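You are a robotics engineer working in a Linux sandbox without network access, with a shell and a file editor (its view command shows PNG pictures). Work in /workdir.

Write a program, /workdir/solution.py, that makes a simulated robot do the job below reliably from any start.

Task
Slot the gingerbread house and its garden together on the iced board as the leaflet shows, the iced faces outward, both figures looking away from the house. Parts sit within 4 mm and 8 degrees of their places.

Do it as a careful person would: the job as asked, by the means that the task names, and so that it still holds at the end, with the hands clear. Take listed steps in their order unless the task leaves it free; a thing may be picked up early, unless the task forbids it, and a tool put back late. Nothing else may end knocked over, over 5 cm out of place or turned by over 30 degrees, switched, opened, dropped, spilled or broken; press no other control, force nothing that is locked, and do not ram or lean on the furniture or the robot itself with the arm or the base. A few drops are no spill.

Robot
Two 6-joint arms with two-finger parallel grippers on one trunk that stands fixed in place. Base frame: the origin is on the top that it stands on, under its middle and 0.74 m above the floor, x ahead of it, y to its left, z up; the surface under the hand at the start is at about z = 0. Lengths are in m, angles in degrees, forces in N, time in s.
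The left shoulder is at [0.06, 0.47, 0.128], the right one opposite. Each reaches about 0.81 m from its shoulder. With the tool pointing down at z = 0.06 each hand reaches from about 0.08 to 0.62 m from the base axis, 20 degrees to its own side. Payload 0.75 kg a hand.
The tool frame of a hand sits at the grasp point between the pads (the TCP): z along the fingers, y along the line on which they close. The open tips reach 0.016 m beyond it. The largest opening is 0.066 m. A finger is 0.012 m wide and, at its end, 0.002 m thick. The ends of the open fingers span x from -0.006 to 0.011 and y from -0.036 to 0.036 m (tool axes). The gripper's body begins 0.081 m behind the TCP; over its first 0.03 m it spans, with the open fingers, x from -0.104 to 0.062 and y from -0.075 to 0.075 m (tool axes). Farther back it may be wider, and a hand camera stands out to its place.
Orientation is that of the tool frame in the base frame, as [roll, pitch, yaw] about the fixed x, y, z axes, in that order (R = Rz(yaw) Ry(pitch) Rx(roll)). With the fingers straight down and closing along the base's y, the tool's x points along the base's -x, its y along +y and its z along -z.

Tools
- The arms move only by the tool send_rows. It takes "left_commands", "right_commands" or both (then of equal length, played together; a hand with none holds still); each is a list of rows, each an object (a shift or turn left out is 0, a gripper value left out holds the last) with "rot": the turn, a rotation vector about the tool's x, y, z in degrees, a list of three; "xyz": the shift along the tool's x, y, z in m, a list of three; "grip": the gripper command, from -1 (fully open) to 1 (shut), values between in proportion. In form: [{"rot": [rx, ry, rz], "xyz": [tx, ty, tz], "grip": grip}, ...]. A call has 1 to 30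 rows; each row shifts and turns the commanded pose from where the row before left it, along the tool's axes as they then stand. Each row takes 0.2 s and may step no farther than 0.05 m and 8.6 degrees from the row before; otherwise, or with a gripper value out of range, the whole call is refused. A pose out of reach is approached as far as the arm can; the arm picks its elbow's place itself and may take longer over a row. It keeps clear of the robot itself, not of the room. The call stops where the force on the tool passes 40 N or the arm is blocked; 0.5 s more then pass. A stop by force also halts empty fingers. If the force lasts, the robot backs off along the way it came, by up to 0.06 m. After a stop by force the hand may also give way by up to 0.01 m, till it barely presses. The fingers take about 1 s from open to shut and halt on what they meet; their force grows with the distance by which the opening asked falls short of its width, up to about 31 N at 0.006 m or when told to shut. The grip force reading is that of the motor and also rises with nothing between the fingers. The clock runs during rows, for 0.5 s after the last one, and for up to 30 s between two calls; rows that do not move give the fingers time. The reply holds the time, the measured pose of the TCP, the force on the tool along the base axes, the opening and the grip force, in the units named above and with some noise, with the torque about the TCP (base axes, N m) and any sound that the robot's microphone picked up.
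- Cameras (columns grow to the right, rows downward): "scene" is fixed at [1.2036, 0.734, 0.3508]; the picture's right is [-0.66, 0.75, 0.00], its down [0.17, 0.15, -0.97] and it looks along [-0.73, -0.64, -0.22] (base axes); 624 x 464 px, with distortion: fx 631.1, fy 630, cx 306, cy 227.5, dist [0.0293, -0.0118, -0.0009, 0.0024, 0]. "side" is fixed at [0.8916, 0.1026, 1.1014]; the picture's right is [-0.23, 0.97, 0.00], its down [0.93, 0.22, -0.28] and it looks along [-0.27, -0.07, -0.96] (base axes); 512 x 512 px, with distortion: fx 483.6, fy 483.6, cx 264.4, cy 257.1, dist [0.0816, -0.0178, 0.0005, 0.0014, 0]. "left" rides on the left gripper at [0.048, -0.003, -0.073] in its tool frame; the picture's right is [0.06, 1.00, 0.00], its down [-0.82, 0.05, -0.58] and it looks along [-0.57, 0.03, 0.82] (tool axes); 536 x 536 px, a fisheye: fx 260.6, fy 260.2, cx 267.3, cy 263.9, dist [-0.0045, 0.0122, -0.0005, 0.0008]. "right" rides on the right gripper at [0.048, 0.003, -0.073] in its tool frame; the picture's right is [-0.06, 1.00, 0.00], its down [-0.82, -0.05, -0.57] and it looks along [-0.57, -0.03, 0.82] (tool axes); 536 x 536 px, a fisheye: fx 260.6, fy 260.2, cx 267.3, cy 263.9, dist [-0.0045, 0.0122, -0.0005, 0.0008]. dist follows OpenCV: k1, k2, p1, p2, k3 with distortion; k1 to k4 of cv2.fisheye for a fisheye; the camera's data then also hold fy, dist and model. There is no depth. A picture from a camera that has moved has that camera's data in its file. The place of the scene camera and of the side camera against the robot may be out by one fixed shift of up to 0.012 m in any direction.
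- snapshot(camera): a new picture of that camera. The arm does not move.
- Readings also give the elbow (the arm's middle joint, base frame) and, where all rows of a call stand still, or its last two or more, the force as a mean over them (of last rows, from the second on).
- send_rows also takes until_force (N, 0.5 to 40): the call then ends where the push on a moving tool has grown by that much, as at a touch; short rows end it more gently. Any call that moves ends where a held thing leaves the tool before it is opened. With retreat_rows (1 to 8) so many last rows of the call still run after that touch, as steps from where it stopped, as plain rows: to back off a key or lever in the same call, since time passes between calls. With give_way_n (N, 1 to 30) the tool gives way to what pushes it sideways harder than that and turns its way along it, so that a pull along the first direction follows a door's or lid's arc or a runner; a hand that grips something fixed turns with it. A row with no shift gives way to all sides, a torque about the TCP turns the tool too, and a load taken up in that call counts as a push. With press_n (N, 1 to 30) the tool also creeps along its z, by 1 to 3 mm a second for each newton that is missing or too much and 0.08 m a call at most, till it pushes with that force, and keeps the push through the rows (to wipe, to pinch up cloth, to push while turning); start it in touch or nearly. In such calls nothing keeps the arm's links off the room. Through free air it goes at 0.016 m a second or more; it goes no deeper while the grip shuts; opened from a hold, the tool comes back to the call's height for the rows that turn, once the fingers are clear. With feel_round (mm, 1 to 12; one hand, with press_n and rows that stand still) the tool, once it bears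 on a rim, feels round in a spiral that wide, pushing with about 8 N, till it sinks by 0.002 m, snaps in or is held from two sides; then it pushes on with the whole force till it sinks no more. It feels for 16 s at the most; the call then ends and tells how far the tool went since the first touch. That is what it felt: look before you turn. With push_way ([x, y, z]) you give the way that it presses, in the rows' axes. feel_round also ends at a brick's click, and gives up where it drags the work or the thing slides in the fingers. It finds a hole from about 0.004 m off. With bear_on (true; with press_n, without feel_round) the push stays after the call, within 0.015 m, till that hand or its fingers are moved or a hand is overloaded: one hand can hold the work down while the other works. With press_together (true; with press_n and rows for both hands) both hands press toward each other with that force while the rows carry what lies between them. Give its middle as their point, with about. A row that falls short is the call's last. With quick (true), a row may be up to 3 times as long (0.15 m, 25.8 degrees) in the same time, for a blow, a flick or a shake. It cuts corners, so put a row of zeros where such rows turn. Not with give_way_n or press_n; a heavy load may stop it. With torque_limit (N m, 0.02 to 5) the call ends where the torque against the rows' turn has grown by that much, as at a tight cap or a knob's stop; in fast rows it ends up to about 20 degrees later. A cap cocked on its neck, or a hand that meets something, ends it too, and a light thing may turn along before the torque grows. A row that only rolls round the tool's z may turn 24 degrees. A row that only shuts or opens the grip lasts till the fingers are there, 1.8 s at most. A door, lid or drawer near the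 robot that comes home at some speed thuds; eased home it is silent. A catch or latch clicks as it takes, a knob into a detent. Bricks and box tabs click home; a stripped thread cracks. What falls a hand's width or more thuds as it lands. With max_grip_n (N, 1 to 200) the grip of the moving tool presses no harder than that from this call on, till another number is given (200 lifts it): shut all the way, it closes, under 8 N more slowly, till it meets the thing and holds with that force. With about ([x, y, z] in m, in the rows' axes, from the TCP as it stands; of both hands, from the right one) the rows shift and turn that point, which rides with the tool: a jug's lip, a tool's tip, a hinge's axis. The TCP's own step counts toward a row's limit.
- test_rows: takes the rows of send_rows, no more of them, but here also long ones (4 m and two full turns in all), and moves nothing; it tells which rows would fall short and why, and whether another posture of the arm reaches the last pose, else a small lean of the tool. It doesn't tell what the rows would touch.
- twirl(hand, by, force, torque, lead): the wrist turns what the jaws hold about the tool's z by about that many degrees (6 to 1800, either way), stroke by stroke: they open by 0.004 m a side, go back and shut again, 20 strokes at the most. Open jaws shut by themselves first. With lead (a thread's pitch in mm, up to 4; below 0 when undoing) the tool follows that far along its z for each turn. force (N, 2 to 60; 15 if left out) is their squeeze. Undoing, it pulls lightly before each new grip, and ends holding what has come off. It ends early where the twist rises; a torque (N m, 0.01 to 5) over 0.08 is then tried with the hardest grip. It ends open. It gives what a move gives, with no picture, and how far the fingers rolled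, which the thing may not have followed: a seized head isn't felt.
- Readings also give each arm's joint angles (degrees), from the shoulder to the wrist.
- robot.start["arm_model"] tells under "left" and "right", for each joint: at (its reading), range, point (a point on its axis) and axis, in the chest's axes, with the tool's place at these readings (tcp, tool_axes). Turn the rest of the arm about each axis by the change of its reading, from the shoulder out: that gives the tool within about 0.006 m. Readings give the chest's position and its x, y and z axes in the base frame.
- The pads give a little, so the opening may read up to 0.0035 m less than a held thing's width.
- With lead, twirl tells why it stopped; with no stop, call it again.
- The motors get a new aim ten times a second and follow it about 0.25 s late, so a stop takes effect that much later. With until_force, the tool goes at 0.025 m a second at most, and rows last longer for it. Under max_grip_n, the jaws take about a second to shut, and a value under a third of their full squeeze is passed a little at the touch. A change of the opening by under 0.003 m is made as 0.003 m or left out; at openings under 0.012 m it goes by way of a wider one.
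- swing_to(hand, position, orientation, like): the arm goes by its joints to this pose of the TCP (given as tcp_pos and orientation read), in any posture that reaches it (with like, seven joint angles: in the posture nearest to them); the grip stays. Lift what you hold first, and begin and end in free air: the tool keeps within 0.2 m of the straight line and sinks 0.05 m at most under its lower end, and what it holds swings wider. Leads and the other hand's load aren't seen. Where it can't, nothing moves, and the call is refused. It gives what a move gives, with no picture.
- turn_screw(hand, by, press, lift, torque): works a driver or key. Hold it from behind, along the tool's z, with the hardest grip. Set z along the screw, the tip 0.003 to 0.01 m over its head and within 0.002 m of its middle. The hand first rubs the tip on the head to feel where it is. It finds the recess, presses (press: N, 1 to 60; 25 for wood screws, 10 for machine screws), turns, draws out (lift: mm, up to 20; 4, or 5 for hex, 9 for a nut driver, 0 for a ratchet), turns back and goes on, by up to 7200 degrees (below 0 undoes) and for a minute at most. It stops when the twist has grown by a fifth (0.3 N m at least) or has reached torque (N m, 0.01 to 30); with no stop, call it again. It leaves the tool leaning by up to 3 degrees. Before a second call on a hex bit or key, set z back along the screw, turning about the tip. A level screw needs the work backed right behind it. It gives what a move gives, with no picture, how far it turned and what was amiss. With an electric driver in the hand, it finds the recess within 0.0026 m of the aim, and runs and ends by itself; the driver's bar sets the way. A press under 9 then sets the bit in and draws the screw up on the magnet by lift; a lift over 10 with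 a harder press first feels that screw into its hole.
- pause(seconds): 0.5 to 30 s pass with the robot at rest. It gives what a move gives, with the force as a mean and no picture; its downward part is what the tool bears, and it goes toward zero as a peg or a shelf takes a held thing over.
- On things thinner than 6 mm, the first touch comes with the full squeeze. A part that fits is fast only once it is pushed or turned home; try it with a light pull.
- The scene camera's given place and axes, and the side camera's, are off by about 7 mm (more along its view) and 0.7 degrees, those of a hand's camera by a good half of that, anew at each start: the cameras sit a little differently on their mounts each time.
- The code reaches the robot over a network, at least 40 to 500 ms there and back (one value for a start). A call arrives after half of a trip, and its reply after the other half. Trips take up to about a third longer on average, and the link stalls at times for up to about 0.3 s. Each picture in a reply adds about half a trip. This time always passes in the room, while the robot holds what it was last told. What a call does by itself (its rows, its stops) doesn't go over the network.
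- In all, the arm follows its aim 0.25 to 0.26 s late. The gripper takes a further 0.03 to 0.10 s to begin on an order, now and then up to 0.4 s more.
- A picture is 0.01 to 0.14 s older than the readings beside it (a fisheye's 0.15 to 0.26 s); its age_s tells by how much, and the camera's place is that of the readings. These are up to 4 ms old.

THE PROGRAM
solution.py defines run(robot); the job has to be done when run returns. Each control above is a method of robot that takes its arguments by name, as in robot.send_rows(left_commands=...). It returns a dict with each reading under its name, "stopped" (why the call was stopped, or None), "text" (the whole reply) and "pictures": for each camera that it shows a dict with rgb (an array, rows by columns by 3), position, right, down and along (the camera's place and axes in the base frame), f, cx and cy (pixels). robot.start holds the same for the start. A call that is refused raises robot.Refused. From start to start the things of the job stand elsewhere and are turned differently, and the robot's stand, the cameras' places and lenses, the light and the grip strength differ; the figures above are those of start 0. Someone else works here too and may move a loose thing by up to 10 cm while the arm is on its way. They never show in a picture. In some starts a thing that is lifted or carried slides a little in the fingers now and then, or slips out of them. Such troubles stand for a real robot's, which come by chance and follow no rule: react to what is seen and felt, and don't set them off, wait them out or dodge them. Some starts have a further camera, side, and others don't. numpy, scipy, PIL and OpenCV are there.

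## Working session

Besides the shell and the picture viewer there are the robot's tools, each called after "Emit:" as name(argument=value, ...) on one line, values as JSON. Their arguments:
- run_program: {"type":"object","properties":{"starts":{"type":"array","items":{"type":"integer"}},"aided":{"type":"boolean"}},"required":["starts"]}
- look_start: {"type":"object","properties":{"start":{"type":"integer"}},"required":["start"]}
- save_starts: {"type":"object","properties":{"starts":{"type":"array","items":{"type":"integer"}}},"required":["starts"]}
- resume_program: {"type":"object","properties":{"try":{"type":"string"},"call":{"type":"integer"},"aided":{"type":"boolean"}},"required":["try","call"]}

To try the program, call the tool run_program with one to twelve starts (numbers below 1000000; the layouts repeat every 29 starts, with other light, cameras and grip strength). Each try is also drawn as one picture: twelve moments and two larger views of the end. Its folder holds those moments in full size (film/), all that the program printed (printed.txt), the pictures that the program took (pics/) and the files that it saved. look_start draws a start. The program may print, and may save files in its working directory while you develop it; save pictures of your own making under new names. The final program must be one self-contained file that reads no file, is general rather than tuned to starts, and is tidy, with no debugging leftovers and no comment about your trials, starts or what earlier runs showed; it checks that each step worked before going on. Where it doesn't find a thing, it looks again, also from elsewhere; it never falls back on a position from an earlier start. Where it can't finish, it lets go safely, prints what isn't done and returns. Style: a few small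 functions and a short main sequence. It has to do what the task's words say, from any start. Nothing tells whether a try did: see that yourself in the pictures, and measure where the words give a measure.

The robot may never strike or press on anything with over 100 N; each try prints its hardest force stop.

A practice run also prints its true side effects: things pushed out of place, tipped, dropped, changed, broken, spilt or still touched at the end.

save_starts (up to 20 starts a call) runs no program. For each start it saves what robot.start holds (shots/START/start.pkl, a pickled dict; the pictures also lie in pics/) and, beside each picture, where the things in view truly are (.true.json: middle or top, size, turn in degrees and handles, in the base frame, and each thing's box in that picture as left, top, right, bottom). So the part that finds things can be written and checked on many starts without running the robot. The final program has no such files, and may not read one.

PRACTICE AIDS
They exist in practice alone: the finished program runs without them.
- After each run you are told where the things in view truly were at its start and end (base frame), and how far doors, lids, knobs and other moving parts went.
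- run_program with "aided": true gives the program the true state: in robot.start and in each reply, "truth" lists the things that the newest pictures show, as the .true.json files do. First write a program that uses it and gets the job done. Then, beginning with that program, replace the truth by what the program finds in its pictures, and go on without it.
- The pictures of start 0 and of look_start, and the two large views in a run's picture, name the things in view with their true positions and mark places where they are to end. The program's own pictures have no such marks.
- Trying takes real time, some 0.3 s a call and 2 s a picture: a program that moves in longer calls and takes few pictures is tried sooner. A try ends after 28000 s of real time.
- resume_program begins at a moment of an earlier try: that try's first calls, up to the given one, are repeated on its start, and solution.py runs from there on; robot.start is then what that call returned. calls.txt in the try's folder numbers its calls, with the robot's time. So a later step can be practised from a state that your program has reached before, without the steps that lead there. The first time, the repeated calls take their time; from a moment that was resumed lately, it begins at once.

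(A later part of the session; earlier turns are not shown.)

```bash
cd /workdir && cat src/p5*.py
```

```text
# ---------------------------------------------------------------- planning

def strain(q):
    """Grows as joint angles near their limits or the elbow straightens; infinite beyond the limits."""
    margins = np.minimum((q - LOW) / (np.array([5, 6, 26, 20, 15, 15]) * DEG), (HIGH - q) / (12 * DEG))
    return np.where(within_limits(q), np.sum(np.clip(1 - margins, 0, 1) ** 2, -1), np.inf)


def crowding(gaps):
    return np.where(gaps > 1.2 * MM, 1.5 * np.clip(1 - gaps / (7 * MM), 0, 1) ** 2, np.inf)


def between(a, b, step):
    return np.linspace(a, b, int(np.abs(b - a).max() / step) + 2)


OUTERMOST = [0, 1, 10, 11, 38, 39, 42, 43, 56, 57, 60, 61, 86, 91, 92, 97, 98, 99]


class Room:
    """Finds ways and viewpoints that keep an arm, with what it carries, clear of everything else."""

    def __init__(self, sight):
        self.sight, self.things = sight, sight.things

    def balls(self, arm, q, opening):
        centres, radii = arm.spheres(q, opening)
        for load in self.things:
            if load.parent is arm:
                tool, rows = chain(arm.shoulder, q)[0] @ load.local, load.spheres()
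                centres = np.concatenate([centres, rows[:, :3] @ np.swapaxes(tool[..., :3, :3], -1, -2)
                                          + tool[..., None, :3, 3]], -2)
                radii = np.r_[radii, rows[:, 3]]
        return centres, radii

    def space(self, centres, radii, ignore=(), table=True):
        """The distance of each ball from the things, true up to 6 cm, and from the table, which may be grazed."""
        radii = np.broadcast_to(radii, centres.shape[:-1])
        gaps = centres[..., 2] + 3 * MM - radii if table else np.full(radii.shape, 0.06)
        for thing in self.things:
            if thing not in ignore and not isinstance(thing.parent, ArmModel):
                pose, (middle, radius) = thing.pose(), thing.bounds()
                near = np.sum((centres - apply(pose, middle)) ** 2, -1) < (radii + radius + np.clip(gaps, 0, 0.06)) ** 2
                if near.any():
                    gaps[near] = np.minimum(gaps[near], thing.distance(pose, centres[near]) - radii[near])
        return gaps

    def apart(self, centres, radii, arm, postures):
        """The distance of sets of balls from an arm in any of its postures, less a margin."""
        theirs, sizes = self.balls(arm, postures, arm.opening)
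        ours, few = (radii > 5 * MM) | (np.arange(len(radii)) % 5 == 0), (sizes > 5 * MM) | (np.arange(len(sizes)) % 5 == 0)
        gaps = cdist(centres[:, ours].reshape(-1, 3), theirs[:, few].reshape(-1, 3)) - np.tile(sizes[few], len(postures))
        return (gaps.min(1).reshape(len(centres), -1) - radii[ours]).min(1) - 15 * MM

    def clearance(self, arm, q):
        """For each posture, the distances from the things and from the other arm."""
        centres, radii = self.balls(arm, q, arm.opening)
        return np.c_[self.space(centres, radii).min(1), self.apart(centres, radii, arm.partner, arm.partner.state()[0][None])]

    def raised(self, arm, q, scattered=0):
        """A posture, the same with the hand higher and nearer to the shoulder, and some scattered around it."""
        tool = chain(arm.shoulder, q)[0]
        inward = unit((arm.shoulder - tool[:3, 3]) * (1, 1, 0))
        moves = [EZ * up + inward * back for up in (0.03, 0.07, 0.13) for back in (0, 0.03, 0.08)]
        moves += [-tool[:3, 2] * back for back in (0.03, 0.06, 0.1)]
        postures = joint_angles(arm.shoulder, np.array([shift(move) @ tool for move in moves]))
        postures = np.vstack([postures, q + RNG.normal((0, -0.15, 0, 0, 0, 0), (0.12, 0.12, 0.2, 0.25, 0.25, 0.25), (scattered, 6))])
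        return [q, *postures[within_limits(postures)]]

    def route(self, arm, start, goal):
        """Postures from start to goal with as wide a berth as can be had; only near its ends may a way be tight."""
        ends = np.array([start, goal])
        tight, places = self.clearance(arm, ends), chain(arm.shoulder, ends)[0][:, :3, 3]
        if tight[1, 1] < min(5 * MM, tight[0, 1]) or tight[:, 0].min() < -4 * MM:
            raise Trouble(f"the {arm.name} arm's way is barred")
        legs = {}

        def is_free(a, b, berth):
            key = a.tobytes() + b.tobytes()
            if key not in legs:
                q = between(a, b, 1.2 * DEG)
                legs[key] = self.clearance(arm, q), np.linalg.norm(chain(arm.shoulder, q)[0][:, None, :3, 3] - places, axis=-1)
            gaps, away = legs[key]
            return (gaps >= np.minimum((tight - 1.5 * MM + 12 * berth * away[..., None]).min(1), berth)).all()

        middles = [[]] + [[q] for q in self.raised(arm, (start + goal) / 2)[1::3] + [arm.rest]]
        for berth, scattered in ((30 * MM, 0), (18 * MM, 0), (12 * MM, 40), (6 * MM, 80), (3 * MM, 120)):
            if is_free(start, goal, berth):
                return [start, goal]
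            firsts = [q for q in self.raised(arm, start, scattered) if is_free(start, q, berth)]
            lasts = [q for q in self.raised(arm, goal, scattered) if is_free(q, goal, berth)]
            routes = [[start, first, *middle, last, goal] for first in firsts for last in lasts for middle in middles]
            routes.sort(key=lambda route: np.linalg.norm(np.diff(route, axis=0) * (1, 1.3, 1, 0.4, 0.5, 0.3), axis=1).sum())
            for route in routes[:300] + [route for route in routes[300:] if route[2] is arm.rest][:50]:
                if all(is_free(a, b, berth) for a, b in zip(route[1:], route[2:-1])):
                    return route
        raise Trouble(f"no free way for the {arm.name} arm")

    def rough_costs(self, arm, tools, opening, ignore):
        """A quick lower bound of site_costs, from the joints and a few balls of the hand."""
        costs = 3 * strain(joint_angles(arm.shoulder, tools)).max(-1)
        k = np.isfinite(costs)
        hand = (HAND_SPHERES[:, :3] + np.outer(JAW_SIDES * opening / 2, EY))[OUTERMOST]
        centres = hand @ np.swapaxes(tools[k][:, 0, :3, :3], -1, -2) + tools[k][:, :1, :3, 3]
        costs[k] += crowding(self.space(centres, HAND_SPHERES[OUTERMOST, 3], ignore).min(1))
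        return costs

    def site_costs(self, arm, tools, opening, ignore):
        """How hard it is to put the hand at all poses of a set, for sets of shape (sets, poses, 4, 4)."""
        q = joint_angles(arm.shoulder, tools)
        centres, radii = arm.spheres(np.nan_to_num(q), opening)
        gaps = self.space(centres, radii, ignore) - np.where(radii > 16 * MM, 4 * MM, 0)
        return 3 * strain(q).max(1) + crowding(gaps.min((1, 2)))

    def viewpoint(self, arm, points, facing, poses, others, near, avoid=()):
        """The posture from which an arm's camera best sees some points, clear of the other arm's postures."""
        focus, count, other = points.mean(0), 5000, arm.partner
        azimuth, elevation = RNG.uniform(0, 2 * np.pi, count), RNG.uniform(15, 80, count) * DEG
        toward = -np.c_[np.cos(azimuth) * np.cos(elevation), np.sin(azimuth) * np.cos(elevation), np.sin(elevation)]
        distance = RNG.uniform(0.14, 0.3, count)
        across = unit(np.cross(toward, RNG.normal(size=(count, 3))))
        cameras = np.tile(np.eye(4), (count, 1, 1))
        cameras[:, :3] = np.stack([across, np.cross(toward, across), toward, focus - toward * distance[:, None]], -1)
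        q = joint_angles(arm.shoulder, cameras @ at(roll=-20) @ inverse(arm.mount))
        merit = (0.25 + np.abs(toward @ facing)) / distance ** 0.7 / (1 + strain(q))
        merit /= 1 + 0.4 * np.nan_to_num(np.abs(q - near)).max(1)
        for earlier in avoid:
            merit *= np.clip(np.linalg.norm(cameras[:, :3, 3] - earlier, axis=1) / 0.12, 0.1, 1)
        order, best = np.argsort(-merit)[:np.count_nonzero(merit)], (0, None)
        for k in np.array_split(order, len(order) // 80 + 1) if len(order) else ():
            if merit[k[0]] < best[0]:
                break
            centres, radii = self.balls(arm, q[k], arm.opening)
            free = (self.apart(centres, radii, other, others) > 15 * MM) & (self.space(centres, radii).min(1) > 22 * MM)
            for i in k[free]:
                if merit[i] > best[0]:
                    eye = cameras[i, :3, 3]
                    balls = [arm.spheres(q[i], arm.opening), other.spheres(others[0], other.opening)]
                    ranges = self.sight.cast(eye, unit(points - eye), poses, balls)[0]
                    shown = np.mean(ranges > np.linalg.norm(points - eye, axis=1) - 8 * MM)
                    best = max(best, (merit[i] * shown ** 2, q[i]), key=lambda entry: entry[0])
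        if best[1] is None:
            raise Trouble(f"no viewpoint for the {arm.name} arm")
        return best[1]


# ---------------------------------------------------------------- grasps

PAD = np.array([(x, 0, 16 - depth) for depth in range(1, 30, 2) for x in range(-14, 20, 2)
                if -2 - 0.384 * depth < x < 8.5 + 0.33 * depth]) * MM


class Grasps:
    """Poses of the tool in a thing's frame that all close on one width, each with what speaks against it."""

    def __init__(self, poses, costs, width):
        self.poses, self.costs, self.width = np.array(poses), np.array(costs), width

    def clear_of(self, part):
        """Those in which the fingers meet the part only where they are meant to."""
        hand = HAND_SPHERES[:, :3] + np.outer(JAW_SIDES * (self.width / 2 + 1.5 * MM), EY)
        centres = hand @ np.swapaxes(self.poses[:, :3, :3], 1, 2) + self.poses[:, None, :3, 3]
        k = (part.distance(np.eye(4), centres) - HAND_SPHERES[:, 3]).min(1) > 1 * MM
        return Grasps(self.poses[k], self.costs[k], self.width)


def face_grasps(slab, leverage):
    """Grips on the two faces of a slab, from above and from either side."""
    spots = np.stack(np.meshgrid(*[np.arange(c - e - 9 * MM, c + e + 9 * MM, 3 * MM) if axis != 1 else [0]
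                                   for axis, (c, e) in enumerate(zip(slab.centre, slab.extent))]), -1).reshape(-1, 3)
    poses, costs = [], []
    for lean in np.arange(-75, 76, 7.5) * DEG:
        for side in (-1, 1):
            tool = aimed(np.zeros(3), np.array([np.sin(lean), 0, -np.cos(lean)]), side * EY)
            pads = spots[:, None] + apply(tool, PAD)
            inside = slab.lookup(slab.colours, pads[..., ::2]) > 0
            area = 4 * inside.sum(1)
            middle = np.sum(pads[..., 0] * inside, 1) / np.maximum(inside.sum(1), 1)
            too_deep = slab.lookup(slab.colours, (spots + apply(tool, np.array([3, 0, -17]) * MM))[:, ::2]) > 0
            for k in np.flatnonzero((area >= 100) & (inside[:, :10].mean(1) > 0.6) & ~too_deep):
                poses.append(slab.frame @ shift(spots[k]) @ tool)
                costs.append(3 * max(0, 1 - area[k] / 380) ** 2 + leverage * abs(middle[k]) + 0.5 * lean ** 2)
    return Grasps(poses, costs, 2 * slab.half)


def pinches(frames, width, depths, cost, leans=np.arange(-82.5, 83, 7.5)):
    """Grips on two opposite points that lie along a frame's y, at any angle about that line."""
    choices = [(frame, lean, side, depth) for frame in frames for lean in leans for side in (0, 180) for depth in depths]
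    poses = [frame @ at(pitch=lean) @ at(yaw=side, roll=180) @ at(x=-3, z=depth - 16) for frame, lean, side, depth in choices]
    return Grasps(poses, [cost + 0.4 * np.arccos(-pose[2, 2]) ** 2 + 0.1 * (max(depths) - depth)
                          for pose, (*_, depth) in zip(poses, choices)], width * MM)


# Height and width of a pinch on a part's rim, how deep the fingers go, and what speaks against it.
RIMS = {"door": (26, 24, (7, 12), 1.5), "snowman": (13, 30, (6, 8), 1.5), "man": (29.5, 36, (8, 13), 1.5),
        "lower tree": (41.3, 30, (8,), 3), "upper tree": (41.3, 30, (8,), 3)}


@functools.cache
def grasps_of(part):
    kind = part.kind
    if kind == "chimney":
        return [face_grasps(Slab([box(-half, half, 12, 33)], BISCUIT, width, frame=at(yaw=yaw)), 40)
                for half, width, yaw in ((15, 24, 0), (12, 30, 90))]
    if kind == "lollipop":
        return [pinches([at(roll=roll) for roll in (0, 20, 35, 47, 57)], 20, (3, 6, 11), 0, range(-140, 141, 10)).clear_of(part),
                pinches([at(z=-down, pitch=-90) for down in (24, 32)], 4, (3,), 1.2, range(-60, 31, 10)).clear_of(part)]
    faces = [face_grasps(part.shape[0], 12 if kind == "roof" else 35)]
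    return faces + [pinches([at(z=RIMS[kind][0], yaw=90)], *RIMS[kind][1:]).clear_of(part)] if kind in RIMS else faces


class Joint:
    """How a kind of part goes home.

    It comes along the last of its axes, or from above if it has none, and edges meet at the levels (mm over
    its place). Its foot lies below its origin and is tipped to find the opening. Turns about its z axis that
    change nothing are listed.
    """

    def __init__(self, levels, tip=0., foot=(0, 0), axes=np.eye(3), turns=(0,)):
        self.levels, self.tip, self.own_axes, self.turns = np.array(levels) * MM, tip, axes, turns
        self.foot, self.half, self.top = -EZ * foot[0] * MM, foot[1] * MM, self.levels.max(initial=0)

    def axes(self, place):
        return place[:3, :3] if self.own_axes is None else self.own_axes

    def pose(self, place, height, tip=0., aside=(0, 0)):
        """The part's pose at a height over its place, tipped about its foot's lower edge and moved aside (mm)."""
        edge = self.foot - EY * np.sign(tip) * self.half
        return place @ shift(np.r_[np.multiply(aside, MM), height] @ self.axes(place)) @ turn(EX * tip * DEG, edge)

    def offset(self, place, pose, tip):
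        """The height of a pose over the place, and how far it lies aside (mm)."""
        edge = self.foot - EY * np.sign(tip) * self.half
        move = self.axes(place) @ (apply(inverse(place) @ pose, edge) - edge)
        return move[2], move[:2] / MM


TAB = dict(levels=[10], tip=11, foot=(10, 3))
JOINTS = {"wall": Joint(**TAB), "snowman": Joint(**TAB), "man": Joint(**TAB), "lower tree": Joint(**TAB),
          "door": Joint(**TAB, turns=(0, 180)), "fence": Joint(**TAB, turns=(0, 180)),
          "door gable": Joint([56, 28]), "window gable": Joint([56, 28]), "upper tree": Joint([54, 27], turns=(0, 180)),
          "roof": Joint([11], axes=np.array([EX, EZ, -EY])), "chimney": Joint([7], turns=(0, 180)),
          "lollipop": Joint([12], tip=11, foot=(50, 2), turns=range(0, 360, 20))}
LAYING = Joint([], axes=None, turns=range(0, 360, 20))
BACK, HOVER = shift(-EZ * 0.035), 6 * MM


class Plan:
    """A way to take a part and set it down on a base.

    It holds the grasp and its width, the part's turn at the start, its pose on the base and how it is tipped.
    """

    def __init__(self, cost, arm=None, part=None, joint=None, base=None, grasp=None, width=0., roll=None, local=None, tip=0.):
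        self.cost, self.arm, self.part, self.joint, self.base = cost, arm, part, joint, base
        self.grasp, self.width, self.roll, self.local, self.tip = grasp, width, roll, local, tip

    def place(self):
        return self.base.pose() @ self.local if self.base else self.local

    def hand(self, *state):
        """The tool's pose that holds the part in a state of its joint."""
        return self.joint.pose(self.place(), *state) @ inverse(self.part.local)

    def offset(self, tip=0.):
        return self.joint.offset(self.place(), self.part.pose(), tip)


def plan_move(room, arm, part, joint, base, places):
    """The cheapest plan that takes a part to one of the places on the base."""
    pose, best, held = part.pose(), Plan(np.inf), part.parent is arm
    rolls = [at(yaw=roll) for roll in (range(0, 360, 10) if part.kind == "lollipop" and not held else (0,))]
    ends = [(place @ at(yaw=yaw), tip) for place in places for yaw in joint.turns for tip in {joint.tip, -joint.tip}]
    for grasps in [Grasps([inverse(part.local)], [0], arm.opening)] if held else grasps_of(part):
        g, opening = grasps.poses, grasps.width + 7 * MM
        taking = np.array([[tool, tool @ BACK, shift(EZ * 0.02) @ tool] for tool in (pose @ roll @ g for roll in rolls)]).swapaxes(1, 2)
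        costs = np.zeros((1, 1, 1)) if held else room.rough_costs(arm, taking, opening, (part,))[:, None] + grasps.costs
        useful = np.isfinite(costs).any((0, 1))
        if not useful.any():
            continue
        g, taking, extra = g[useful], taking[:, useful], grasps.costs[useful]
        setting = np.array([[place @ g, place @ g @ BACK, joint.pose(place, joint.top / 2, tip) @ g,
                             joint.pose(place, joint.top + HOVER, tip) @ g]
                            for place, tip in ((base.pose() @ local if base else local, tip) for local, tip in ends)]).swapaxes(1, 2)
        costs = costs[..., useful] + room.rough_costs(arm, setting, opening, (part,))
        costs += RNG.uniform(0, 0.15, costs.shape)
        order = np.argsort(costs, None)[:min(3000, np.isfinite(costs).sum())]
        for batch in range(0, len(order), 100):
            i, j, k = np.unravel_index(order[batch:batch + 100], costs.shape)
            if costs[i[0], j[0], k[0]] > best.cost - 0.1:
                break
            exact = room.site_costs(arm, setting[j, k], opening, (part,)) + extra[k]
            if not held:
                exact += room.site_costs(arm, taking[i, k], opening, (part,))
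            n = exact.argmin()
            if exact[n] < best.cost:
                best = Plan(exact[n], arm, part, joint, base, g[k[n]], grasps.width, rolls[i[n]], *ends[j[n]])
    return best


# ---------------------------------------------------------------- shifting the board (states are x, y and yaw * SWING)

SWING = 0.14

# One finger goes into an empty slot and the other outside the board's edge.
BRIDGES = [(at(x, slot), pinches([at(x, middle, -4)], width, (2,), cost), lean * DEG)
           for half, slot, middle, width, lean, cost in ((95, -90, -101.7, 16.6, 46, 1.5), (108, 60, 86.7, 46.6, 23, 0))
           for x in (-half, half)]


def board_pose(state):
    return shift((state[0], state[1], 18 * MM)) @ turn(EZ * state[2] / SWING)


def board_state(pose):
    return np.array([pose[0, 3], pose[1, 3], heading(pose) * SWING])


def board_room(room, yaws):
    """Spots on the table, and how far the board stays from other things there as it turns through the yaws."""
    points = np.vstack([apply(thing.pose() @ slab.frame, slab.edges[::5, 0]) for thing in room.things
                        for slab in thing.shape if thing.parent is None and thing.kind != "board"])
    points = points[(np.abs(points[:, 2] - 0.01) < 0.015) & (np.abs(points[:, 1]) < 0.36)]
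    spots = np.stack(np.meshgrid(np.arange(0.4, 0.56, 0.005), np.arange(-0.14, 0.14, 0.005)), -1).reshape(-1, 2)
    gaps = np.full(len(spots), np.inf)
    for yaw in yaws:
        beyond = np.abs((points[:, :2] - spots[:, None]) @ turn(EZ * yaw)[:2, :2]) - (0.128, 0.098)
        gaps = np.minimum(gaps, (np.linalg.norm(np.maximum(beyond, 0), axis=-1) + np.minimum(beyond.max(-1), 0)).min(1) - 12 * MM)
    return spots, gaps


def free_state(room, x, y, yaw):
    """The state of the board with this yaw that lies nearest to a wished spot and leaves some room."""
    spots, gaps = board_room(room, [yaw * DEG])
    return np.r_[spots[np.argmax(np.minimum(gaps, 12 * MM) - 0.1 * np.linalg.norm(spots - (x * MM, y * MM), axis=1))], yaw * DEG * SWING]


def board_path(room, start, goal):
    """States that take the board to a goal by way of the spot where it has most room to turn."""
    goal = np.r_[goal[:2], start[2] + wrap((goal[2] - start[2]) / SWING) * SWING]
    spots, gaps = board_room(room, between(start[2], goal[2], 0.02) / SWING)
    detours = np.linalg.norm(spots - start[:2], axis=1) + np.linalg.norm(spots - goal[:2], axis=1)
    pivot = spots[np.argmax(np.minimum(gaps, 20 * MM) - 0.08 * detours)]
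    corners = [start, np.r_[pivot, start[2]], np.r_[pivot, goal[2]], goal]
    return np.vstack([start] + [between(a, b, 0.015)[1:] for a, b in zip(corners, corners[1:]) if np.abs(b - a).max() > 4 * MM])


def plan_stroke(room, arms, board, path):
    """The arm, grasp and width that take the board farthest along a path, and the number of states they reach."""
    family, poses, best = room.sight.family(board), np.array([board_pose(state) for state in path]), (0, None)
    for slot, grasps, lean in BRIDGES:
        if all(gap(part.local, slot)[0] > 0.02 for part in family[1:]):
            for arm in arms:
                for g, cost in zip(grasps.poses, grasps.costs):
                    tools = np.stack([poses @ g, poses @ g @ BACK], 1)
                    if -g[2, 2] < np.cos(lean) or not within_limits(joint_angles(arm.shoulder, tools[0])).all():
                        continue
                    costs = np.maximum.accumulate(np.r_[room.site_costs(arm, tools[:1], grasps.width + 4 * MM, (board,)),
                                                        room.site_costs(arm, tools[1:], grasps.width + 4 * MM, family)])
                    merits = np.arange(len(path)) + 3 * (np.arange(len(path)) == len(path) - 1) - 2 * (costs + cost) + 9
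                    reached = merits[1:].argmax() + 1
                    best = max(best, (merits[reached], (arm, g, grasps.width, reached + 1)), key=lambda entry: entry[0])
    if best[1] is None:
        raise Trouble("no grip on the board")
    return best[1]
```

```bash
cd /workdir && cat src/p6*.py src/p7*.py
```

```text
# ---------------------------------------------------------------- moving

class Arm(ArmModel):
    """Drives an arm whose soft joints stick until the command leads them by some play; poses are true ones."""

    STIFFNESS = np.array([43, 265, 227, 10.4, 37, 10.4])

    def __init__(self, robot, belief, name):
        super().__init__(belief, name)
        self.robot, self.command = robot, None
        self.take_readings(robot.start)

    def take_readings(self, reply):
        tool = shift(reply[self.name + "_tcp_pos"])
        tool[:3, :3] = Rotation.from_euler("xyz", reply[self.name + "_orientation"], degrees=True).as_matrix()
        q = joint_angles(self.shoulder, tool)
        if np.isnan(q).any():
            q = np.delete(reply[self.name + "_joint angles"], 2) * DEG * np.where((1, 0, 0, 1, 0, 1), -self.side, 1)
        self.read(q, reply[self.name + "_width"])

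    def hear(self, reply):
        self.take_readings(reply)
        self.partner.take_readings(reply)
        if reply["stopped"]:
            self.command = self.q
            raise Trouble(f"the {self.name} arm stopped: {reply['stopped']}")

    def posture(self, pose):
        q = joint_angles(self.shoulder, pose @ inverse(from_twist(self.slack)))
        if not ((q > LOW - 7 * DEG) & (q < HIGH + 7 * DEG)).all():
            raise Trouble(f"a pose is out of the {self.name} arm's reach")
        return q

    def reading(self, posture):
        return posture - self.bend(posture - self.bend(posture))

    def aim(self, q, lean):
        """The command under which the joints read q while they slide in the direction of the lean."""
        load = -gravity_torques(*chain(self.shoulder, q))
        play = np.array([0.12, 0.1, 0.1, 0.05, 0.18, 0.15]) + np.array([0, 0.13, 0.06, 0, 0, 0]) * np.abs(load)
        return q + (play * lean + np.array([0, 0.165, 0.085, 0, 0, 0]) * load) * DEG

    def anchor(self):
        """Sets the command outright, in free air, to the one under which the arm stays where it is."""
        command = self.aim(self.q, 0)
        tool = chain(self.shoulder, command)[0]
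        try:
            self.hear(self.robot.swing_to(
                hand=self.name, position=tool[:3, 3].tolist(),
                orientation=Rotation.from_matrix(tool[:3, :3]).as_euler("xyz", degrees=True).tolist()))
        except self.robot.Refused:
            pass
        self.command = command

    def send(self, commands, grip=None, **options):
        poses = chain(self.shoulder, np.vstack([self.command, *commands]))[0]
        twists = [to_twist(inverse(a) @ b) for a, b in zip(poses, poses[1:])]
        rows = [{"xyz": twist[:3].tolist(), "rot": (twist[3:] / DEG).tolist()} for twist in twists]
        if grip is not None:
            rows[0]["grip"] = float(grip)
        for first in range(0, len(rows), 30):
            self.hear(self.robot.send_rows(**{self.name + "_commands": rows[first:first + 30]}, **options))
        self.command = commands[-1]

    def rows_to(self, start, end, pace):
        poses = chain(self.shoulder, np.linspace(start, end, 9))[0]
        distance, angle = 8 * np.max([gap(a, b) for a, b in zip(poses, poses[1:])], 0)
        return list(np.linspace(start, end, int(max(distance / pace, angle / min(8 * DEG, 5 * pace))) + 2)[1:])

    def drive(self, goals, pace, rests=0):
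        """Takes the joints through readings; before a joint turns round, its play is taken up."""
        commands, q = [self.command], self.q
        for goal in goals:
            lean = np.clip((goal - q) / (0.08 * DEG), -1, 1)
            if np.abs(self.aim(q, lean) - commands[-1]).max() > 0.3 * DEG:
                commands += self.rows_to(commands[-1], self.aim(q, lean), 0.04)
            commands += self.rows_to(commands[-1], self.aim(goal, lean), pace)
            q = goal
        self.send(commands[1:] + commands[-1:] * rests)

    def travel(self, route):
        self.drive([self.reading(q) for before, q in zip(route, route[1:]) if np.any(q != before)] or [self.q], 0.03, 3)
        self.anchor()

    def glide(self, *poses, pace=6 * MM):
        """Moves the hand along straight lines through poses."""
        poses = [self.pose(), *poses]
        self.drive([self.reading(self.posture(blend(a, b, share))) for a, b in zip(poses, poses[1:])
                    for share in np.linspace(0, 1, int(np.dot(gap(a, b), (60, 10))) + 2)[1:]], pace)

    def levers(self, spot):
        """How a spot of the tool moves and turns with each joint."""
        _, _, axes, points = self.state()
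        return np.vstack([np.cross(axes, apply(self.pose(), spot) - points).T, axes.T])

    def error(self, target, spot):
        return np.r_[apply(target, spot) - apply(self.pose(), spot), to_twist(target @ inverse(self.pose()))[3:]]

    def step(self, target, spot, force=np.zeros(3), rests=2):
        """A short move that brings a spot of the tool to where it is at a target pose, and pushes there."""
        weights = 1 / sigmas(0.3, 0.3, 0.8, 0.5, 0.5, 0.3)
        levers = self.levers(spot)
        scaled = levers * weights[:, None]
        change = np.linalg.solve(scaled.T @ scaled + np.eye(6) * 1000, scaled.T @ (self.error(target, spot) * weights))
        self.drive([self.q + change + force @ levers[:3] / self.STIFFNESS], 3 * MM, rests)

    def settle(self, target, spot=np.zeros(3), tolerance=0.8 * MM):
        """Works the hand toward a pose until the spot is within the tolerance, or as near as it gets."""
        for _ in range(4):
            if np.linalg.norm(self.error(target, spot) * (1, 1, 0.3, 0.02, 0.02, 0.04)) < tolerance:
                break
            self.step(target, spot)

    def relax(self):
        self.drive([self.q], 5 * MM)

    def set_opening(self, width):
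        if abs(width - self.opening) > 3 * MM:
            self.send([self.command], np.clip(1 - width / 0.033, -1, 1))

    def squeeze(self, force):
        self.send([self.command], 1, max_grip_n=force)

    def snapshot(self):
        self.hear(self.robot.pause(seconds=0.5))
        return Picture(self, self.robot.snapshot(camera=self.name)["pictures"][self.name])


# ---------------------------------------------------------------- looking about

FOUND, SEATED = sigmas(8, 8, 0.4, 0.05, 0.05, 3), sigmas(0.4, 0.4, 0.15, 0.4, 0.15, 0.8)
FLAT_DOUBT, FREE_DOUBT = sigmas(1, 1, 0, 0, 0, 0.4), sigmas(1, 1, 1, 1.5, 1.5, 1.5)
ALL_ROUND = np.arange(0, 360, 6) * DEG
LOLLIPOP_POSTURES = [at(z=10, pitch=81), at(z=10, pitch=108), at(z=10, pitch=128), at(z=29, pitch=81), at(z=58)]
LOLLIPOP_DOUBT = sigmas(2, 2, 2, 5, 7, 0.1)

# Poses of the left hand from which it surveys its half of the table; the right hand mirrors them.
SURVEY = [(420, 330, 270, 0, 0, 0), (450, 250, 270, -80, 0, 0), (450, 130, 240, -70, 20, -70), (500, 200, 250, -135, 10, -80),
          (550, 330, 220, -160, 10, 0), (420, 480, 220, -50, 25, -60), (450, 280, 220, 40, 20, 30)]


def survey_pose(side, x, y, z, looking, tilt, toward):
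    axis = apply(at(yaw=side * toward, pitch=-tilt), -EZ)
    return aimed(np.array([x, side * y, z]) * MM, axis, np.cross(at(yaw=side * looking)[:3, 0], axis))


class Bench:
    """The robot and what it knows of the table, with the means to look and to get about."""

    def __init__(self, robot):
        self.belief, self.things = Belief(), []
        self.left, self.right = self.arms = [Arm(robot, self.belief, name) for name in ("left", "right")]
        self.left.partner, self.right.partner = self.right, self.left
        self.sight = Sight(self.belief, self.arms, self.things)
        self.room = Room(self.sight)
        self.board, self.leaflet = self.add("board"), self.add("leaflet")
        self.racks = {arm: self.add("rack") for arm in self.arms}
        for arm, rack in self.racks.items():
            self.things += [Thing(self.belief, kind, rack, local, SEATED * (3 if kind == "chimney" else 1))
                            for kind, local in RACKS[arm.name]]
        self.lollipops = [self.add("lollipop") for _ in range(2)]

    def add(self, kind):
        self.things.append((Lollipop if kind == "lollipop" else Thing)(self.belief, kind, None, NOWHERE, FOUND))
        return self.things[-1]

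    def go(self, arm, posture):
        try:
            route = self.room.route(arm, arm.state()[0], posture)
        except Trouble:
            arm.partner.travel(self.room.route(arm.partner, arm.partner.state()[0], arm.partner.rest))
            route = self.room.route(arm, arm.state()[0], posture)
        arm.travel(route)

    def head(self, thing):
        return thing.parent if isinstance(thing.parent, Thing) else thing

    def look(self, arm):
        """Takes a picture and matches all that should be in it; gives the picture and the things that were seen."""
        picture, seen = arm.snapshot(), set()
        heads = [thing for thing in self.things if self.head(thing) is thing and thing.local is not NOWHERE]
        for head in sorted(heads, key=lambda thing: thing.parent is not None):
            members = self.sight.family(head)
            if head.parent is None:
                self.belief.loosen(head.block, FLAT_DOUBT * 0.1 if head.kind != "lollipop" else FREE_DOUBT * 0.3)
            if self.sight.match(picture, members) or self.retry(picture, members):
                seen |= {thing for thing in members if thing is head or thing.support > 0.4 and thing.edges_seen > 10}
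        return picture, seen

    def retry(self, picture, members):
        """Matches again with more doubt, where much of a thing should have been in view."""
        head, before = members[0], self.belief.covariance.copy()
        if sum(thing.edges_seen for thing in members) < 40 or head is self.leaflet:
            return False
        self.belief.loosen(head.block, FLAT_DOUBT * 7 if head.kind in ("board", "rack") else FREE_DOUBT * 4)
        if self.sight.match(picture, members, 0.65):
            return True
        self.belief.covariance = before
        return False

    def locate(self, pictures, thing):
        if thing is self.board:
            search = [at(z=18)], ((0.33, 0.68), (-0.25, 0.25)), ALL_ROUND, FOUND, 4 * MM
        elif thing is self.leaflet:
            search = [at()], ((0.15, 0.45), (-0.25, 0.25)), ALL_ROUND[10:21], sigmas(8, 8, 1, 0.5, 0.1, 3), 8 * MM, 5
        elif thing.kind == "rack":
            side = 1 if thing is self.racks[self.left] else -1
            search = [at(z=20)], ((0.33, 0.68), sorted((side * 0.12, side * 0.58))), ALL_ROUND[8:23], FOUND, 4 * MM
        else:
            search = LOLLIPOP_POSTURES, ((0.2, 0.76), (-0.1, 0.7)), ALL_ROUND, LOLLIPOP_DOUBT, 2.5 * MM
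        return self.sight.locate(pictures, thing, *search)

    def survey(self):
        """Finds all things; the varied views also calibrate the arms."""
        pictures = []
        for arm in self.arms:
            above = shift(np.maximum((0.33, 0, 0.27) - arm.pose()[:3, 3], 0) * (1, 0, 1)) @ arm.pose()
            arm.anchor()
            arm.glide(above, pace=0.03)
            arm.travel([arm.q, arm.rest])
        for arm in self.arms:
            for number, view in enumerate(SURVEY):
                arm.travel([arm.q, arm.posture(survey_pose(arm.side, *view))])
                pictures.append(self.look(arm)[0])
                for thing in (self.racks[arm], self.board)[:1 + (number > 0)]:
                    if thing.local is NOWHERE:
                        self.locate(pictures[-1:], thing)
            arm.travel([arm.q, arm.rest])
        self.locate(pictures, self.leaflet)
        for lollipop in self.lollipops:
            self.locate(pictures[:len(SURVEY)], lollipop)

    def watch(self, arm, thing, pose=None, others=None, near=None, avoid=()):
        """Brings an arm's camera to where it sees a thing well, as it stands or as it will stand at a pose."""
        poses = {each: each.pose() for each in self.things}
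        poses[thing] = thing.pose() if pose is None else pose
        rows = thing.spheres() if thing.kind not in ("board", "rack") else np.c_[RNG.uniform(-0.1, 0.1, (60, 2)), np.zeros(60)]
        points = apply(poses[thing], rows[::len(rows) // 60 + 1, :3])
        others = arm.partner.state()[0][None] if others is None else np.array(others)
        facing = poses[thing][:3, 2 if thing.kind in ("board", "rack") else 1] * (0.3 if thing.kind == "lollipop" else 1)
        self.go(arm, self.room.viewpoint(arm, points, facing, poses, others, arm.q if near is None else near, avoid=avoid))

    def study(self, arm, lollipop):
        """Settles how a lollipop lies, from close by and from several sides."""
        pictures, eyes = [], []
        for _ in range(3):
            self.watch(arm, lollipop, avoid=eyes)
            pictures.append(self.look(arm)[0])
            eyes.append(arm.camera()[:3, 3])
        region = lollipop.pose()[:2, 3:] + (-0.02, 0.02)
        if not self.sight.locate(pictures, lollipop, LOLLIPOP_POSTURES, region, ALL_ROUND, LOLLIPOP_DOUBT, 1.2 * MM):
            raise Missing(lollipop)

    def find(self, thing):
        """Searches for a thing that is not where it was, from one view after the other."""
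        arms, pictures = sorted(self.arms, key=lambda arm: -arm.side * thing.pose()[1, 3]), []
        thing.put(None, NOWHERE, FOUND)
        for arm in arms:
            for view in SURVEY:
                self.go(arm, arm.posture(survey_pose(arm.side, *view)))
                pictures.append(self.look(arm)[0])
                if len(pictures) > 1 and self.locate(pictures[-2:], thing):
                    return
            self.go(arm, arm.rest)
        raise Trouble(f"the {thing.kind} is nowhere to be seen")
```

```bash
cd /workdir && cat src/p8*.py src/p9*.py
```

```text
# ---------------------------------------------------------------- the work

# Where a part is tried again after it missed its opening, in mm beside the place where that is seen.
SCATTER = np.array([(0, 0), (0, 0), (0, 1), (0, -1), (1.5, 0), (-1.5, 0), (0, 2), (0, -2), (2.5, 1), (-2.5, -1)])

GOOD, POOR = 1.8, 4.5

# The yaw of the board that suits each kind of part and those that follow it.
WISHED_YAWS = {"wall": 180, "door": 180, "door gable": 180, "window gable": 180, "roof": 165, "chimney": 150,
               "lower tree": 135, "upper tree": 135, "lollipop": 195, "snowman": 210, "man": 210, "fence": 210}


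class Builder(Bench):
    """Takes parts, fits them and shifts the board into reach."""

    def load(self, arm):
        return next((thing for thing in self.things if thing.parent is arm), None)

    def widest(self, arm, tool, width, ignore):
        """The widest opening that leaves the fingers room at a pose."""
        openings = np.minimum(width + np.array([24, 19, 14, 10, 7, 5]) * MM, 0.066)
        q = np.array([arm.posture(tool), arm.posture(tool @ blend(np.eye(4), BACK, 0.5))])
        gaps = [self.room.space(*arm.spheres(q, opening), ignore).min() for opening in openings]
        return openings[np.argmax(np.minimum(np.array(gaps) + 1 * MM, (openings - width) / 2) + 0.05 * openings)]

    def spread(self, arm, opening):
        """Opens the fingers where they have room."""
        if self.room.space(*arm.spheres(arm.state()[0], max(opening, arm.opening))).min() < 10 * MM:
            self.go(arm, arm.rest)
        arm.set_opening(opening)

    def grip(self, arm, thing, grasp, width):
        """Closes the fingers on a thing after a last look at it."""
        before, opening = thing.pose(), arm.opening
        self.go(arm, arm.posture(before @ grasp @ BACK))
        self.look(arm)
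        if np.dot(gap(before @ grasp, thing.pose() @ grasp), (1, 0.03)) > 8 * MM:
            raise Trouble(f"the {thing.kind} has moved")
        tool = thing.pose() @ grasp
        arm.settle(tool @ BACK, tolerance=1.5 * MM)
        arm.glide(tool @ blend(np.eye(4), BACK, 0.25))
        arm.settle(tool @ blend(np.eye(4), BACK, 0.25))
        arm.settle(tool, tolerance=0.7 * MM)
        arm.squeeze(12 if thing.kind == "lollipop" else 32 if width < 10 * MM or thing is self.board else 20)
        if not max(width - 4.5 * MM, 1 * MM) < arm.opening < width + 2 * MM:
            self.release(arm, opening)
            raise Trouble(f"the fingers missed the {thing.kind}")

    def release(self, arm, opening):
        arm.relax()
        arm.set_opening(opening)
        arm.glide(arm.pose() @ BACK)

    def take(self, plan):
        arm, part, before = plan.arm, plan.part, plan.part.pose()
        tool = before @ plan.roll @ plan.grasp
        self.spread(arm, self.widest(arm, tool, plan.width, (part,)))
        self.watch(arm, part, near=arm.posture(tool @ BACK))
        if part not in self.look(arm)[1]:
            raise Missing(part)
        if np.dot(gap(before, part.pose()), (1, 0.03)) > 8 * MM:
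            raise Trouble(f"the {part.kind} has moved")
        self.grip(arm, part, plan.roll @ plan.grasp, plan.width)
        self.attach(plan)
        arm.glide(shift(EZ * 0.024) @ arm.pose())

    def attach(self, plan):
        """The closed fingers have squared the part up; where it lies between them is less sure."""
        arm, part = plan.arm, plan.part
        slip = to_twist(inverse(arm.pose()) @ part.pose() @ plan.roll @ plan.grasp) * (1, 0, 1, 0, 1, 0)
        part.put(arm, from_twist(slip) @ inverse(plan.grasp), np.zeros(6))
        self.doubt_grasp(plan, 1)

    def doubt_grasp(self, plan, scale):
        doubt = sigmas(1.2, 0.25, 1.2, 0.3, 2.5, 0.3) if plan.width < 10 * MM else sigmas(1.2, 0.4, 1.2, 2, 4, 2)
        spread = adjoint(inverse(plan.part.local)) * doubt * scale
        self.belief.covariance[np.ix_(plan.part.block, plan.part.block)] += spread @ spread.T

    def inspect(self, plan):
        """Both cameras see how the part lies in the fingers and where its base is."""
        seen = self.look(plan.arm.partner)[1] | self.look(plan.arm)[1]
        for thing in (plan.base, plan.part):
            if thing and thing not in seen:
                raise Missing(thing)

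    def bring(self, plan):
        """Holds the part over its place, with the other hand's camera on it."""
        arm, hover = plan.arm, plan.hand(plan.joint.top + HOVER, plan.tip)
        hover = shift(EZ * 0.014 + unit((arm.shoulder - hover[:3, 3]) * (1, 1, 0)) * 0.005) @ hover
        postures = [arm.posture(tool) for tool in (hover, plan.hand(0), plan.hand(0) @ BACK)]
        self.go(arm, postures[0])
        try:
            self.watch(arm.partner, plan.part, hover @ plan.part.local, postures)
        except Trouble:
            self.go(arm.partner, arm.partner.rest)
        self.inspect(plan)

    def engage(self, plan, level, aside):
        """Lowers the part to where edges meet and tells whether it passes; a tipped foot is slid into its opening."""
        arm, tip, spot = plan.arm, plan.tip, apply(plan.part.local, plan.joint.foot)
        aside = aside + (0, np.sign(tip) * plan.joint.half / MM / 2)
        while plan.offset(tip)[0] > level + 15 * MM:
            height = plan.offset(tip)[0]
            arm.step(plan.hand(max(height - 12 * MM, level + 10 * MM), tip, aside), spot)
            if plan.offset(tip)[0] > height - 2 * MM:
                return False
        arm.settle(plan.hand(level + 4 * MM, tip, aside), spot)
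        arm.step(plan.hand(level - 5 * MM, tip, aside), spot)
        for force in (0.4, 0.8, 1.2) if tip else (0,):
            if plan.offset(tip)[0] > level - 3 * MM:
                push = -np.sign(tip) * force * plan.place()[:3, 1]
                arm.step(arm.pose(), spot, push)
                arm.step(arm.pose(), spot, push - 3 * plan.place()[:3, :3] @ plan.joint.own_axes[2])
        return plan.offset(tip)[0] < level - 3 * MM

    def press_home(self, plan):
        """Sets the engaged part upright and lowers it as long as it follows; tells whether it reached its seat."""
        arm, spot = plan.arm, apply(plan.part.local, plan.joint.foot)
        height, aside = plan.offset(plan.tip)
        if plan.tip:
            arm.glide(plan.hand(height - 1 * MM, 0, aside), pace=4 * MM)
        for _ in range(9):
            height, aside = plan.offset()
            arm.step(plan.hand(max(height - 8 * MM, -4 * MM), 0, aside), spot)
            if not 1 * MM < plan.offset()[0] < height - 2.5 * MM:
                break
        return plan.offset()[0] < 2.5 * MM

    def review(self, plan):
        """Looks again after a touch, which may have shifted the part in the fingers, and its base."""
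        self.doubt_grasp(plan, 0.7)
        if plan.base:
            self.belief.loosen(plan.base.block, FLAT_DOUBT * 2)
        self.inspect(plan)

    def fit(self, plan):
        """Takes the part through its joint; after a miss it is lifted a little and looked at again."""
        levels = plan.joint.levels
        for aside in SCATTER:
            if all(self.engage(plan, level, aside) for level in levels) and self.press_home(plan):
                return
            plan.arm.relax()
            self.review(plan)
            height, aside = plan.offset(plan.tip)
            levels = plan.joint.levels[plan.joint.levels < height + 5 * MM]
            if not len(levels):
                return
            plan.arm.glide(plan.hand(max(levels[0], height) + 10 * MM, plan.tip, aside))
            self.review(plan)
        raise Trouble(f"the {plan.part.kind} does not go into its place")

    def let_go(self, plan):
        """Releases the part and makes sure that it sits where it should."""
        arm, part, base = plan.arm, plan.part, plan.base
        aside = plan.offset()[1]
        opening = self.widest(arm, arm.pose(), plan.width, (part,))
        part.put(None, part.pose(), FREE_DOUBT)
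        self.release(arm, opening)
        if base:
            self.belief.loosen(base.block, FLAT_DOUBT * 2)
        for pose in (plan.joint.pose(plan.place(), 0, 0, aside), part.pose()):
            part.put(None, pose, FREE_DOUBT)
            if part in self.look(arm.partner)[1] | self.look(arm)[1]:
                break
        else:
            raise Missing(part)
        if base:
            middle = shift(part.bounds()[0])
            distance, angle = gap(plan.place() @ middle, part.pose() @ middle)
            if distance > 3.5 * MM or angle > 7 * DEG:
                raise Trouble(f"the {part.kind} does not sit in its place")
            part.put(base, plan.local, SEATED)

    def carry_out(self, plan):
        if plan.part.parent is not plan.arm:
            self.take(plan)
        self.bring(plan)
        self.fit(plan)
        self.let_go(plan)

    def drag(self, arm, grasp, states):
        """Draws the pinched board through states and sees how far it has twisted in the fingers."""
        board = self.board
        hold = inverse(board.pose()) @ arm.pose()
        hold[2] = grasp[2]
        hold = aimed(hold[:3, 3], hold[:3, 2], hold[:3, 1] * (1, 1, 0))
        arm.glide(*[board_pose(state) @ hold for state in states], pace=8 * MM)
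        board.put(None, board_pose(board_state(arm.pose() @ inverse(hold))), sigmas(2, 2, 0.3, 0.05, 0.05, 0.3))
        swing = adjoint(shift(hold[:3, 3]))[:, 5] * 5 * DEG
        self.belief.covariance[np.ix_(board.block, board.block)] += np.outer(swing, swing)
        if not self.sees_board(arm):
            raise Missing(board)

    def sees_board(self, arm):
        """Looks at the board with a hand that may be bent by its load."""
        self.belief.loosen(arm.block[18:], 3 * arm.SLACK)
        self.belief.loosen(self.board.block, FLAT_DOUBT * 2)
        return self.board in self.look(arm)[1]

    def unhook(self, arm, grasp, width):
        """Squares the finger to its slot, where it would stay wedged if twisted, and lifts it out."""
        for _ in range(3):
            for _ in range(3):
                if gap(self.board.pose() @ grasp, arm.pose())[1] > 3 * DEG:
                    arm.glide(self.board.pose() @ grasp)
                    self.sees_board(arm)
            low = arm.pose()
            self.release(arm, width + 4.5 * MM)
            if self.sees_board(arm):
                return
            arm.glide(low)
            self.sees_board(arm)
        self.release(arm, width + 2 * MM)
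        raise Missing(self.board)

    def stroke(self, path):
        """Pinches the board and draws it along a path as far as that grip reaches."""
        arm, grasp, width, count = plan_stroke(self.room, [arm for arm in self.arms if not self.load(arm)], self.board, path)
        self.spread(arm, width + 4.5 * MM)
        self.grip(arm, self.board, grasp, width)
        try:
            for states in np.split(path[1:count], range(2, count - 2, 4)):
                self.drag(arm, grasp, states)
            lag = path[count - 1] - board_state(self.board.pose())
            self.drag(arm, grasp, [path[count - 1] + np.clip((*lag[:2], wrap(lag[2] / SWING) * SWING), -15 * MM, 15 * MM)])
        finally:
            self.unhook(arm, grasp, width)

    def best_plan(self, parts, joint, base, places):
        return min((plan_move(self.room, arm, part, joint, base, places) for part in parts
                    for arm in self.arms if part.parent is not arm.partner), key=lambda plan: plan.cost)

    def direct_plan(self, parts, place):
        return self.best_plan(parts, JOINTS[parts[0].kind], self.board, [place])

    def best_state(self, parts, place):
        """The cost of placing a part, and the state of the board for which it is least; long turns cost extra."""
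        now, side, best = self.board.local, np.sign(parts[0].pose()[1, 3]), (np.inf, None)
        options = [(0.4 * abs(wrap((yaw - WISHED_YAWS[parts[0].kind]) * DEG)) + 0.4 * abs(wrap(yaw * DEG - heading(now)))
                    + 0.3 * (y == 0), y, yaw) for yaw in range(0, 360, 15) for y in (0, 90 * side)]
        for extra, y, yaw in sorted(options)[:32]:
            if best[0] > GOOD + extra - 0.3:
                state = free_state(self.room, 400, y, yaw)
                self.board.local = board_pose(state)
                best = min(best, (self.direct_plan(parts, place).cost + extra, state), key=lambda entry: entry[0])
        self.board.local = now
        return best

    def stopovers(self, part):
        """Free places where a part can be set down to be taken anew: its joint, the base and the pose on that."""
        if part.kind == "lollipop":
            options = [(LAYING, None, at(x, y, 10, yaw, pitch=81)) for yaw in (180, 135, 225)
                       for y in (560, 600, 490, 420, 350, 280, 210) for x in (440, 370, 300)]
        else:
            options = [(JOINTS[part.kind], self.racks[arm], local @ at(yaw=yaw)) for arm in self.arms
                       for local in RACK_SLOTS[arm.name].get(part.kind, ()) for yaw in (0, 180)]
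        rows = part.spheres()
        return [(joint, base, local) for joint, base, local in options
                if self.room.space(apply(base.pose() @ local if base else local, rows[:, :3]) + EZ * 0.03 * (not base),
                                   rows[:, 3], (part, base), table=False).min() > (4 if base else 25) * MM]

    def detour(self, parts, place):
        """The cost of going by way of a stopover, and the plan that leads there."""
        best = np.inf, None
        for part in parts:
            stands = part.parent, part.local
            for joint, base, local in self.stopovers(part):
                if best[0] > POOR:
                    plan = self.best_plan([part], joint, base, [local])
                    if plan.cost < best[0]:
                        part.parent, part.local = base, local
                        onward = min(self.direct_plan([part], place).cost, self.best_state([part], place)[0])
                        best = min(best, (plan.cost + onward, plan), key=lambda entry: entry[0])
                        part.parent, part.local = stands
        return best

    def loose_parts(self, kind, place):
        """The parts that could go to a place: only the one in a hand or at that place, if there is one."""
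        parts = [part for part in self.things if part.kind == kind and part.parent is not self.board]
        return [part for part in parts if part.parent in self.arms
                or gap(part.pose(), self.board.pose() @ place)[0] < 0.04] or parts

    def place(self, kind, place):
        """Brings a part to its place; where that is awkward, the board is shifted or the part is taken anew."""
        parts = self.loose_parts(kind, place)
        for part in parts:
            if kind == "lollipop" and part.parent is None:
                self.study(self.left, part)
        plan = self.direct_plan(parts, place)
        if plan.cost > GOOD:
            cost, state = self.best_state(parts, place)
            if min(cost, plan.cost) > POOR:
                around, stopover = self.detour(parts, place)
                if around + 1 < min(cost, plan.cost):
                    self.carry_out(stopover)
                    return False
            for _ in range(8 if cost < plan.cost - 0.3 else 0):
                self.stroke(board_path(self.room, board_state(self.board.pose()), state))
                plan = self.direct_plan(parts, place)
                if np.dot(gap(self.board.pose(), board_pose(state)), (1, SWING)) < (50 if plan.cost < cost + 0.3 else 15) * MM:
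                    break
        if np.isinf(plan.cost):
            raise Trouble(f"no way to bring the {kind} to its place")
        self.carry_out(plan)
        return True

    def recover(self, trouble):
        """Lifts the hands clear and brings what is believed up to date."""
        for arm in self.arms:
            if self.room.clearance(arm, arm.state()[0][None])[0, 0] < 10 * MM:
                arm.glide(shift(EZ * 0.03) @ arm.pose())
        if isinstance(trouble, Missing) and trouble.thing.parent not in self.arms:
            self.find(self.head(trouble.thing))


def build(builder, kind, place):
    """Tries a step of the leaflet until it is done or all tries are spent."""
    trouble = None
    for _ in range(5):
        try:
            if trouble:
                builder.recover(trouble)
            if builder.place(kind, place):
                return True
            trouble = None
        except Trouble as caught:
            print(caught)
            trouble = caught
    return False


def run(robot):
    builder = Builder(robot)
    builder.survey()
    for number, (kind, place) in enumerate(STEPS):
        if not build(builder, kind, place):
            print("Not done:", ", ".join(kind for kind, _ in STEPS[number:]))
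            break
    for arm in builder.arms:
        builder.go(arm, arm.rest)
```

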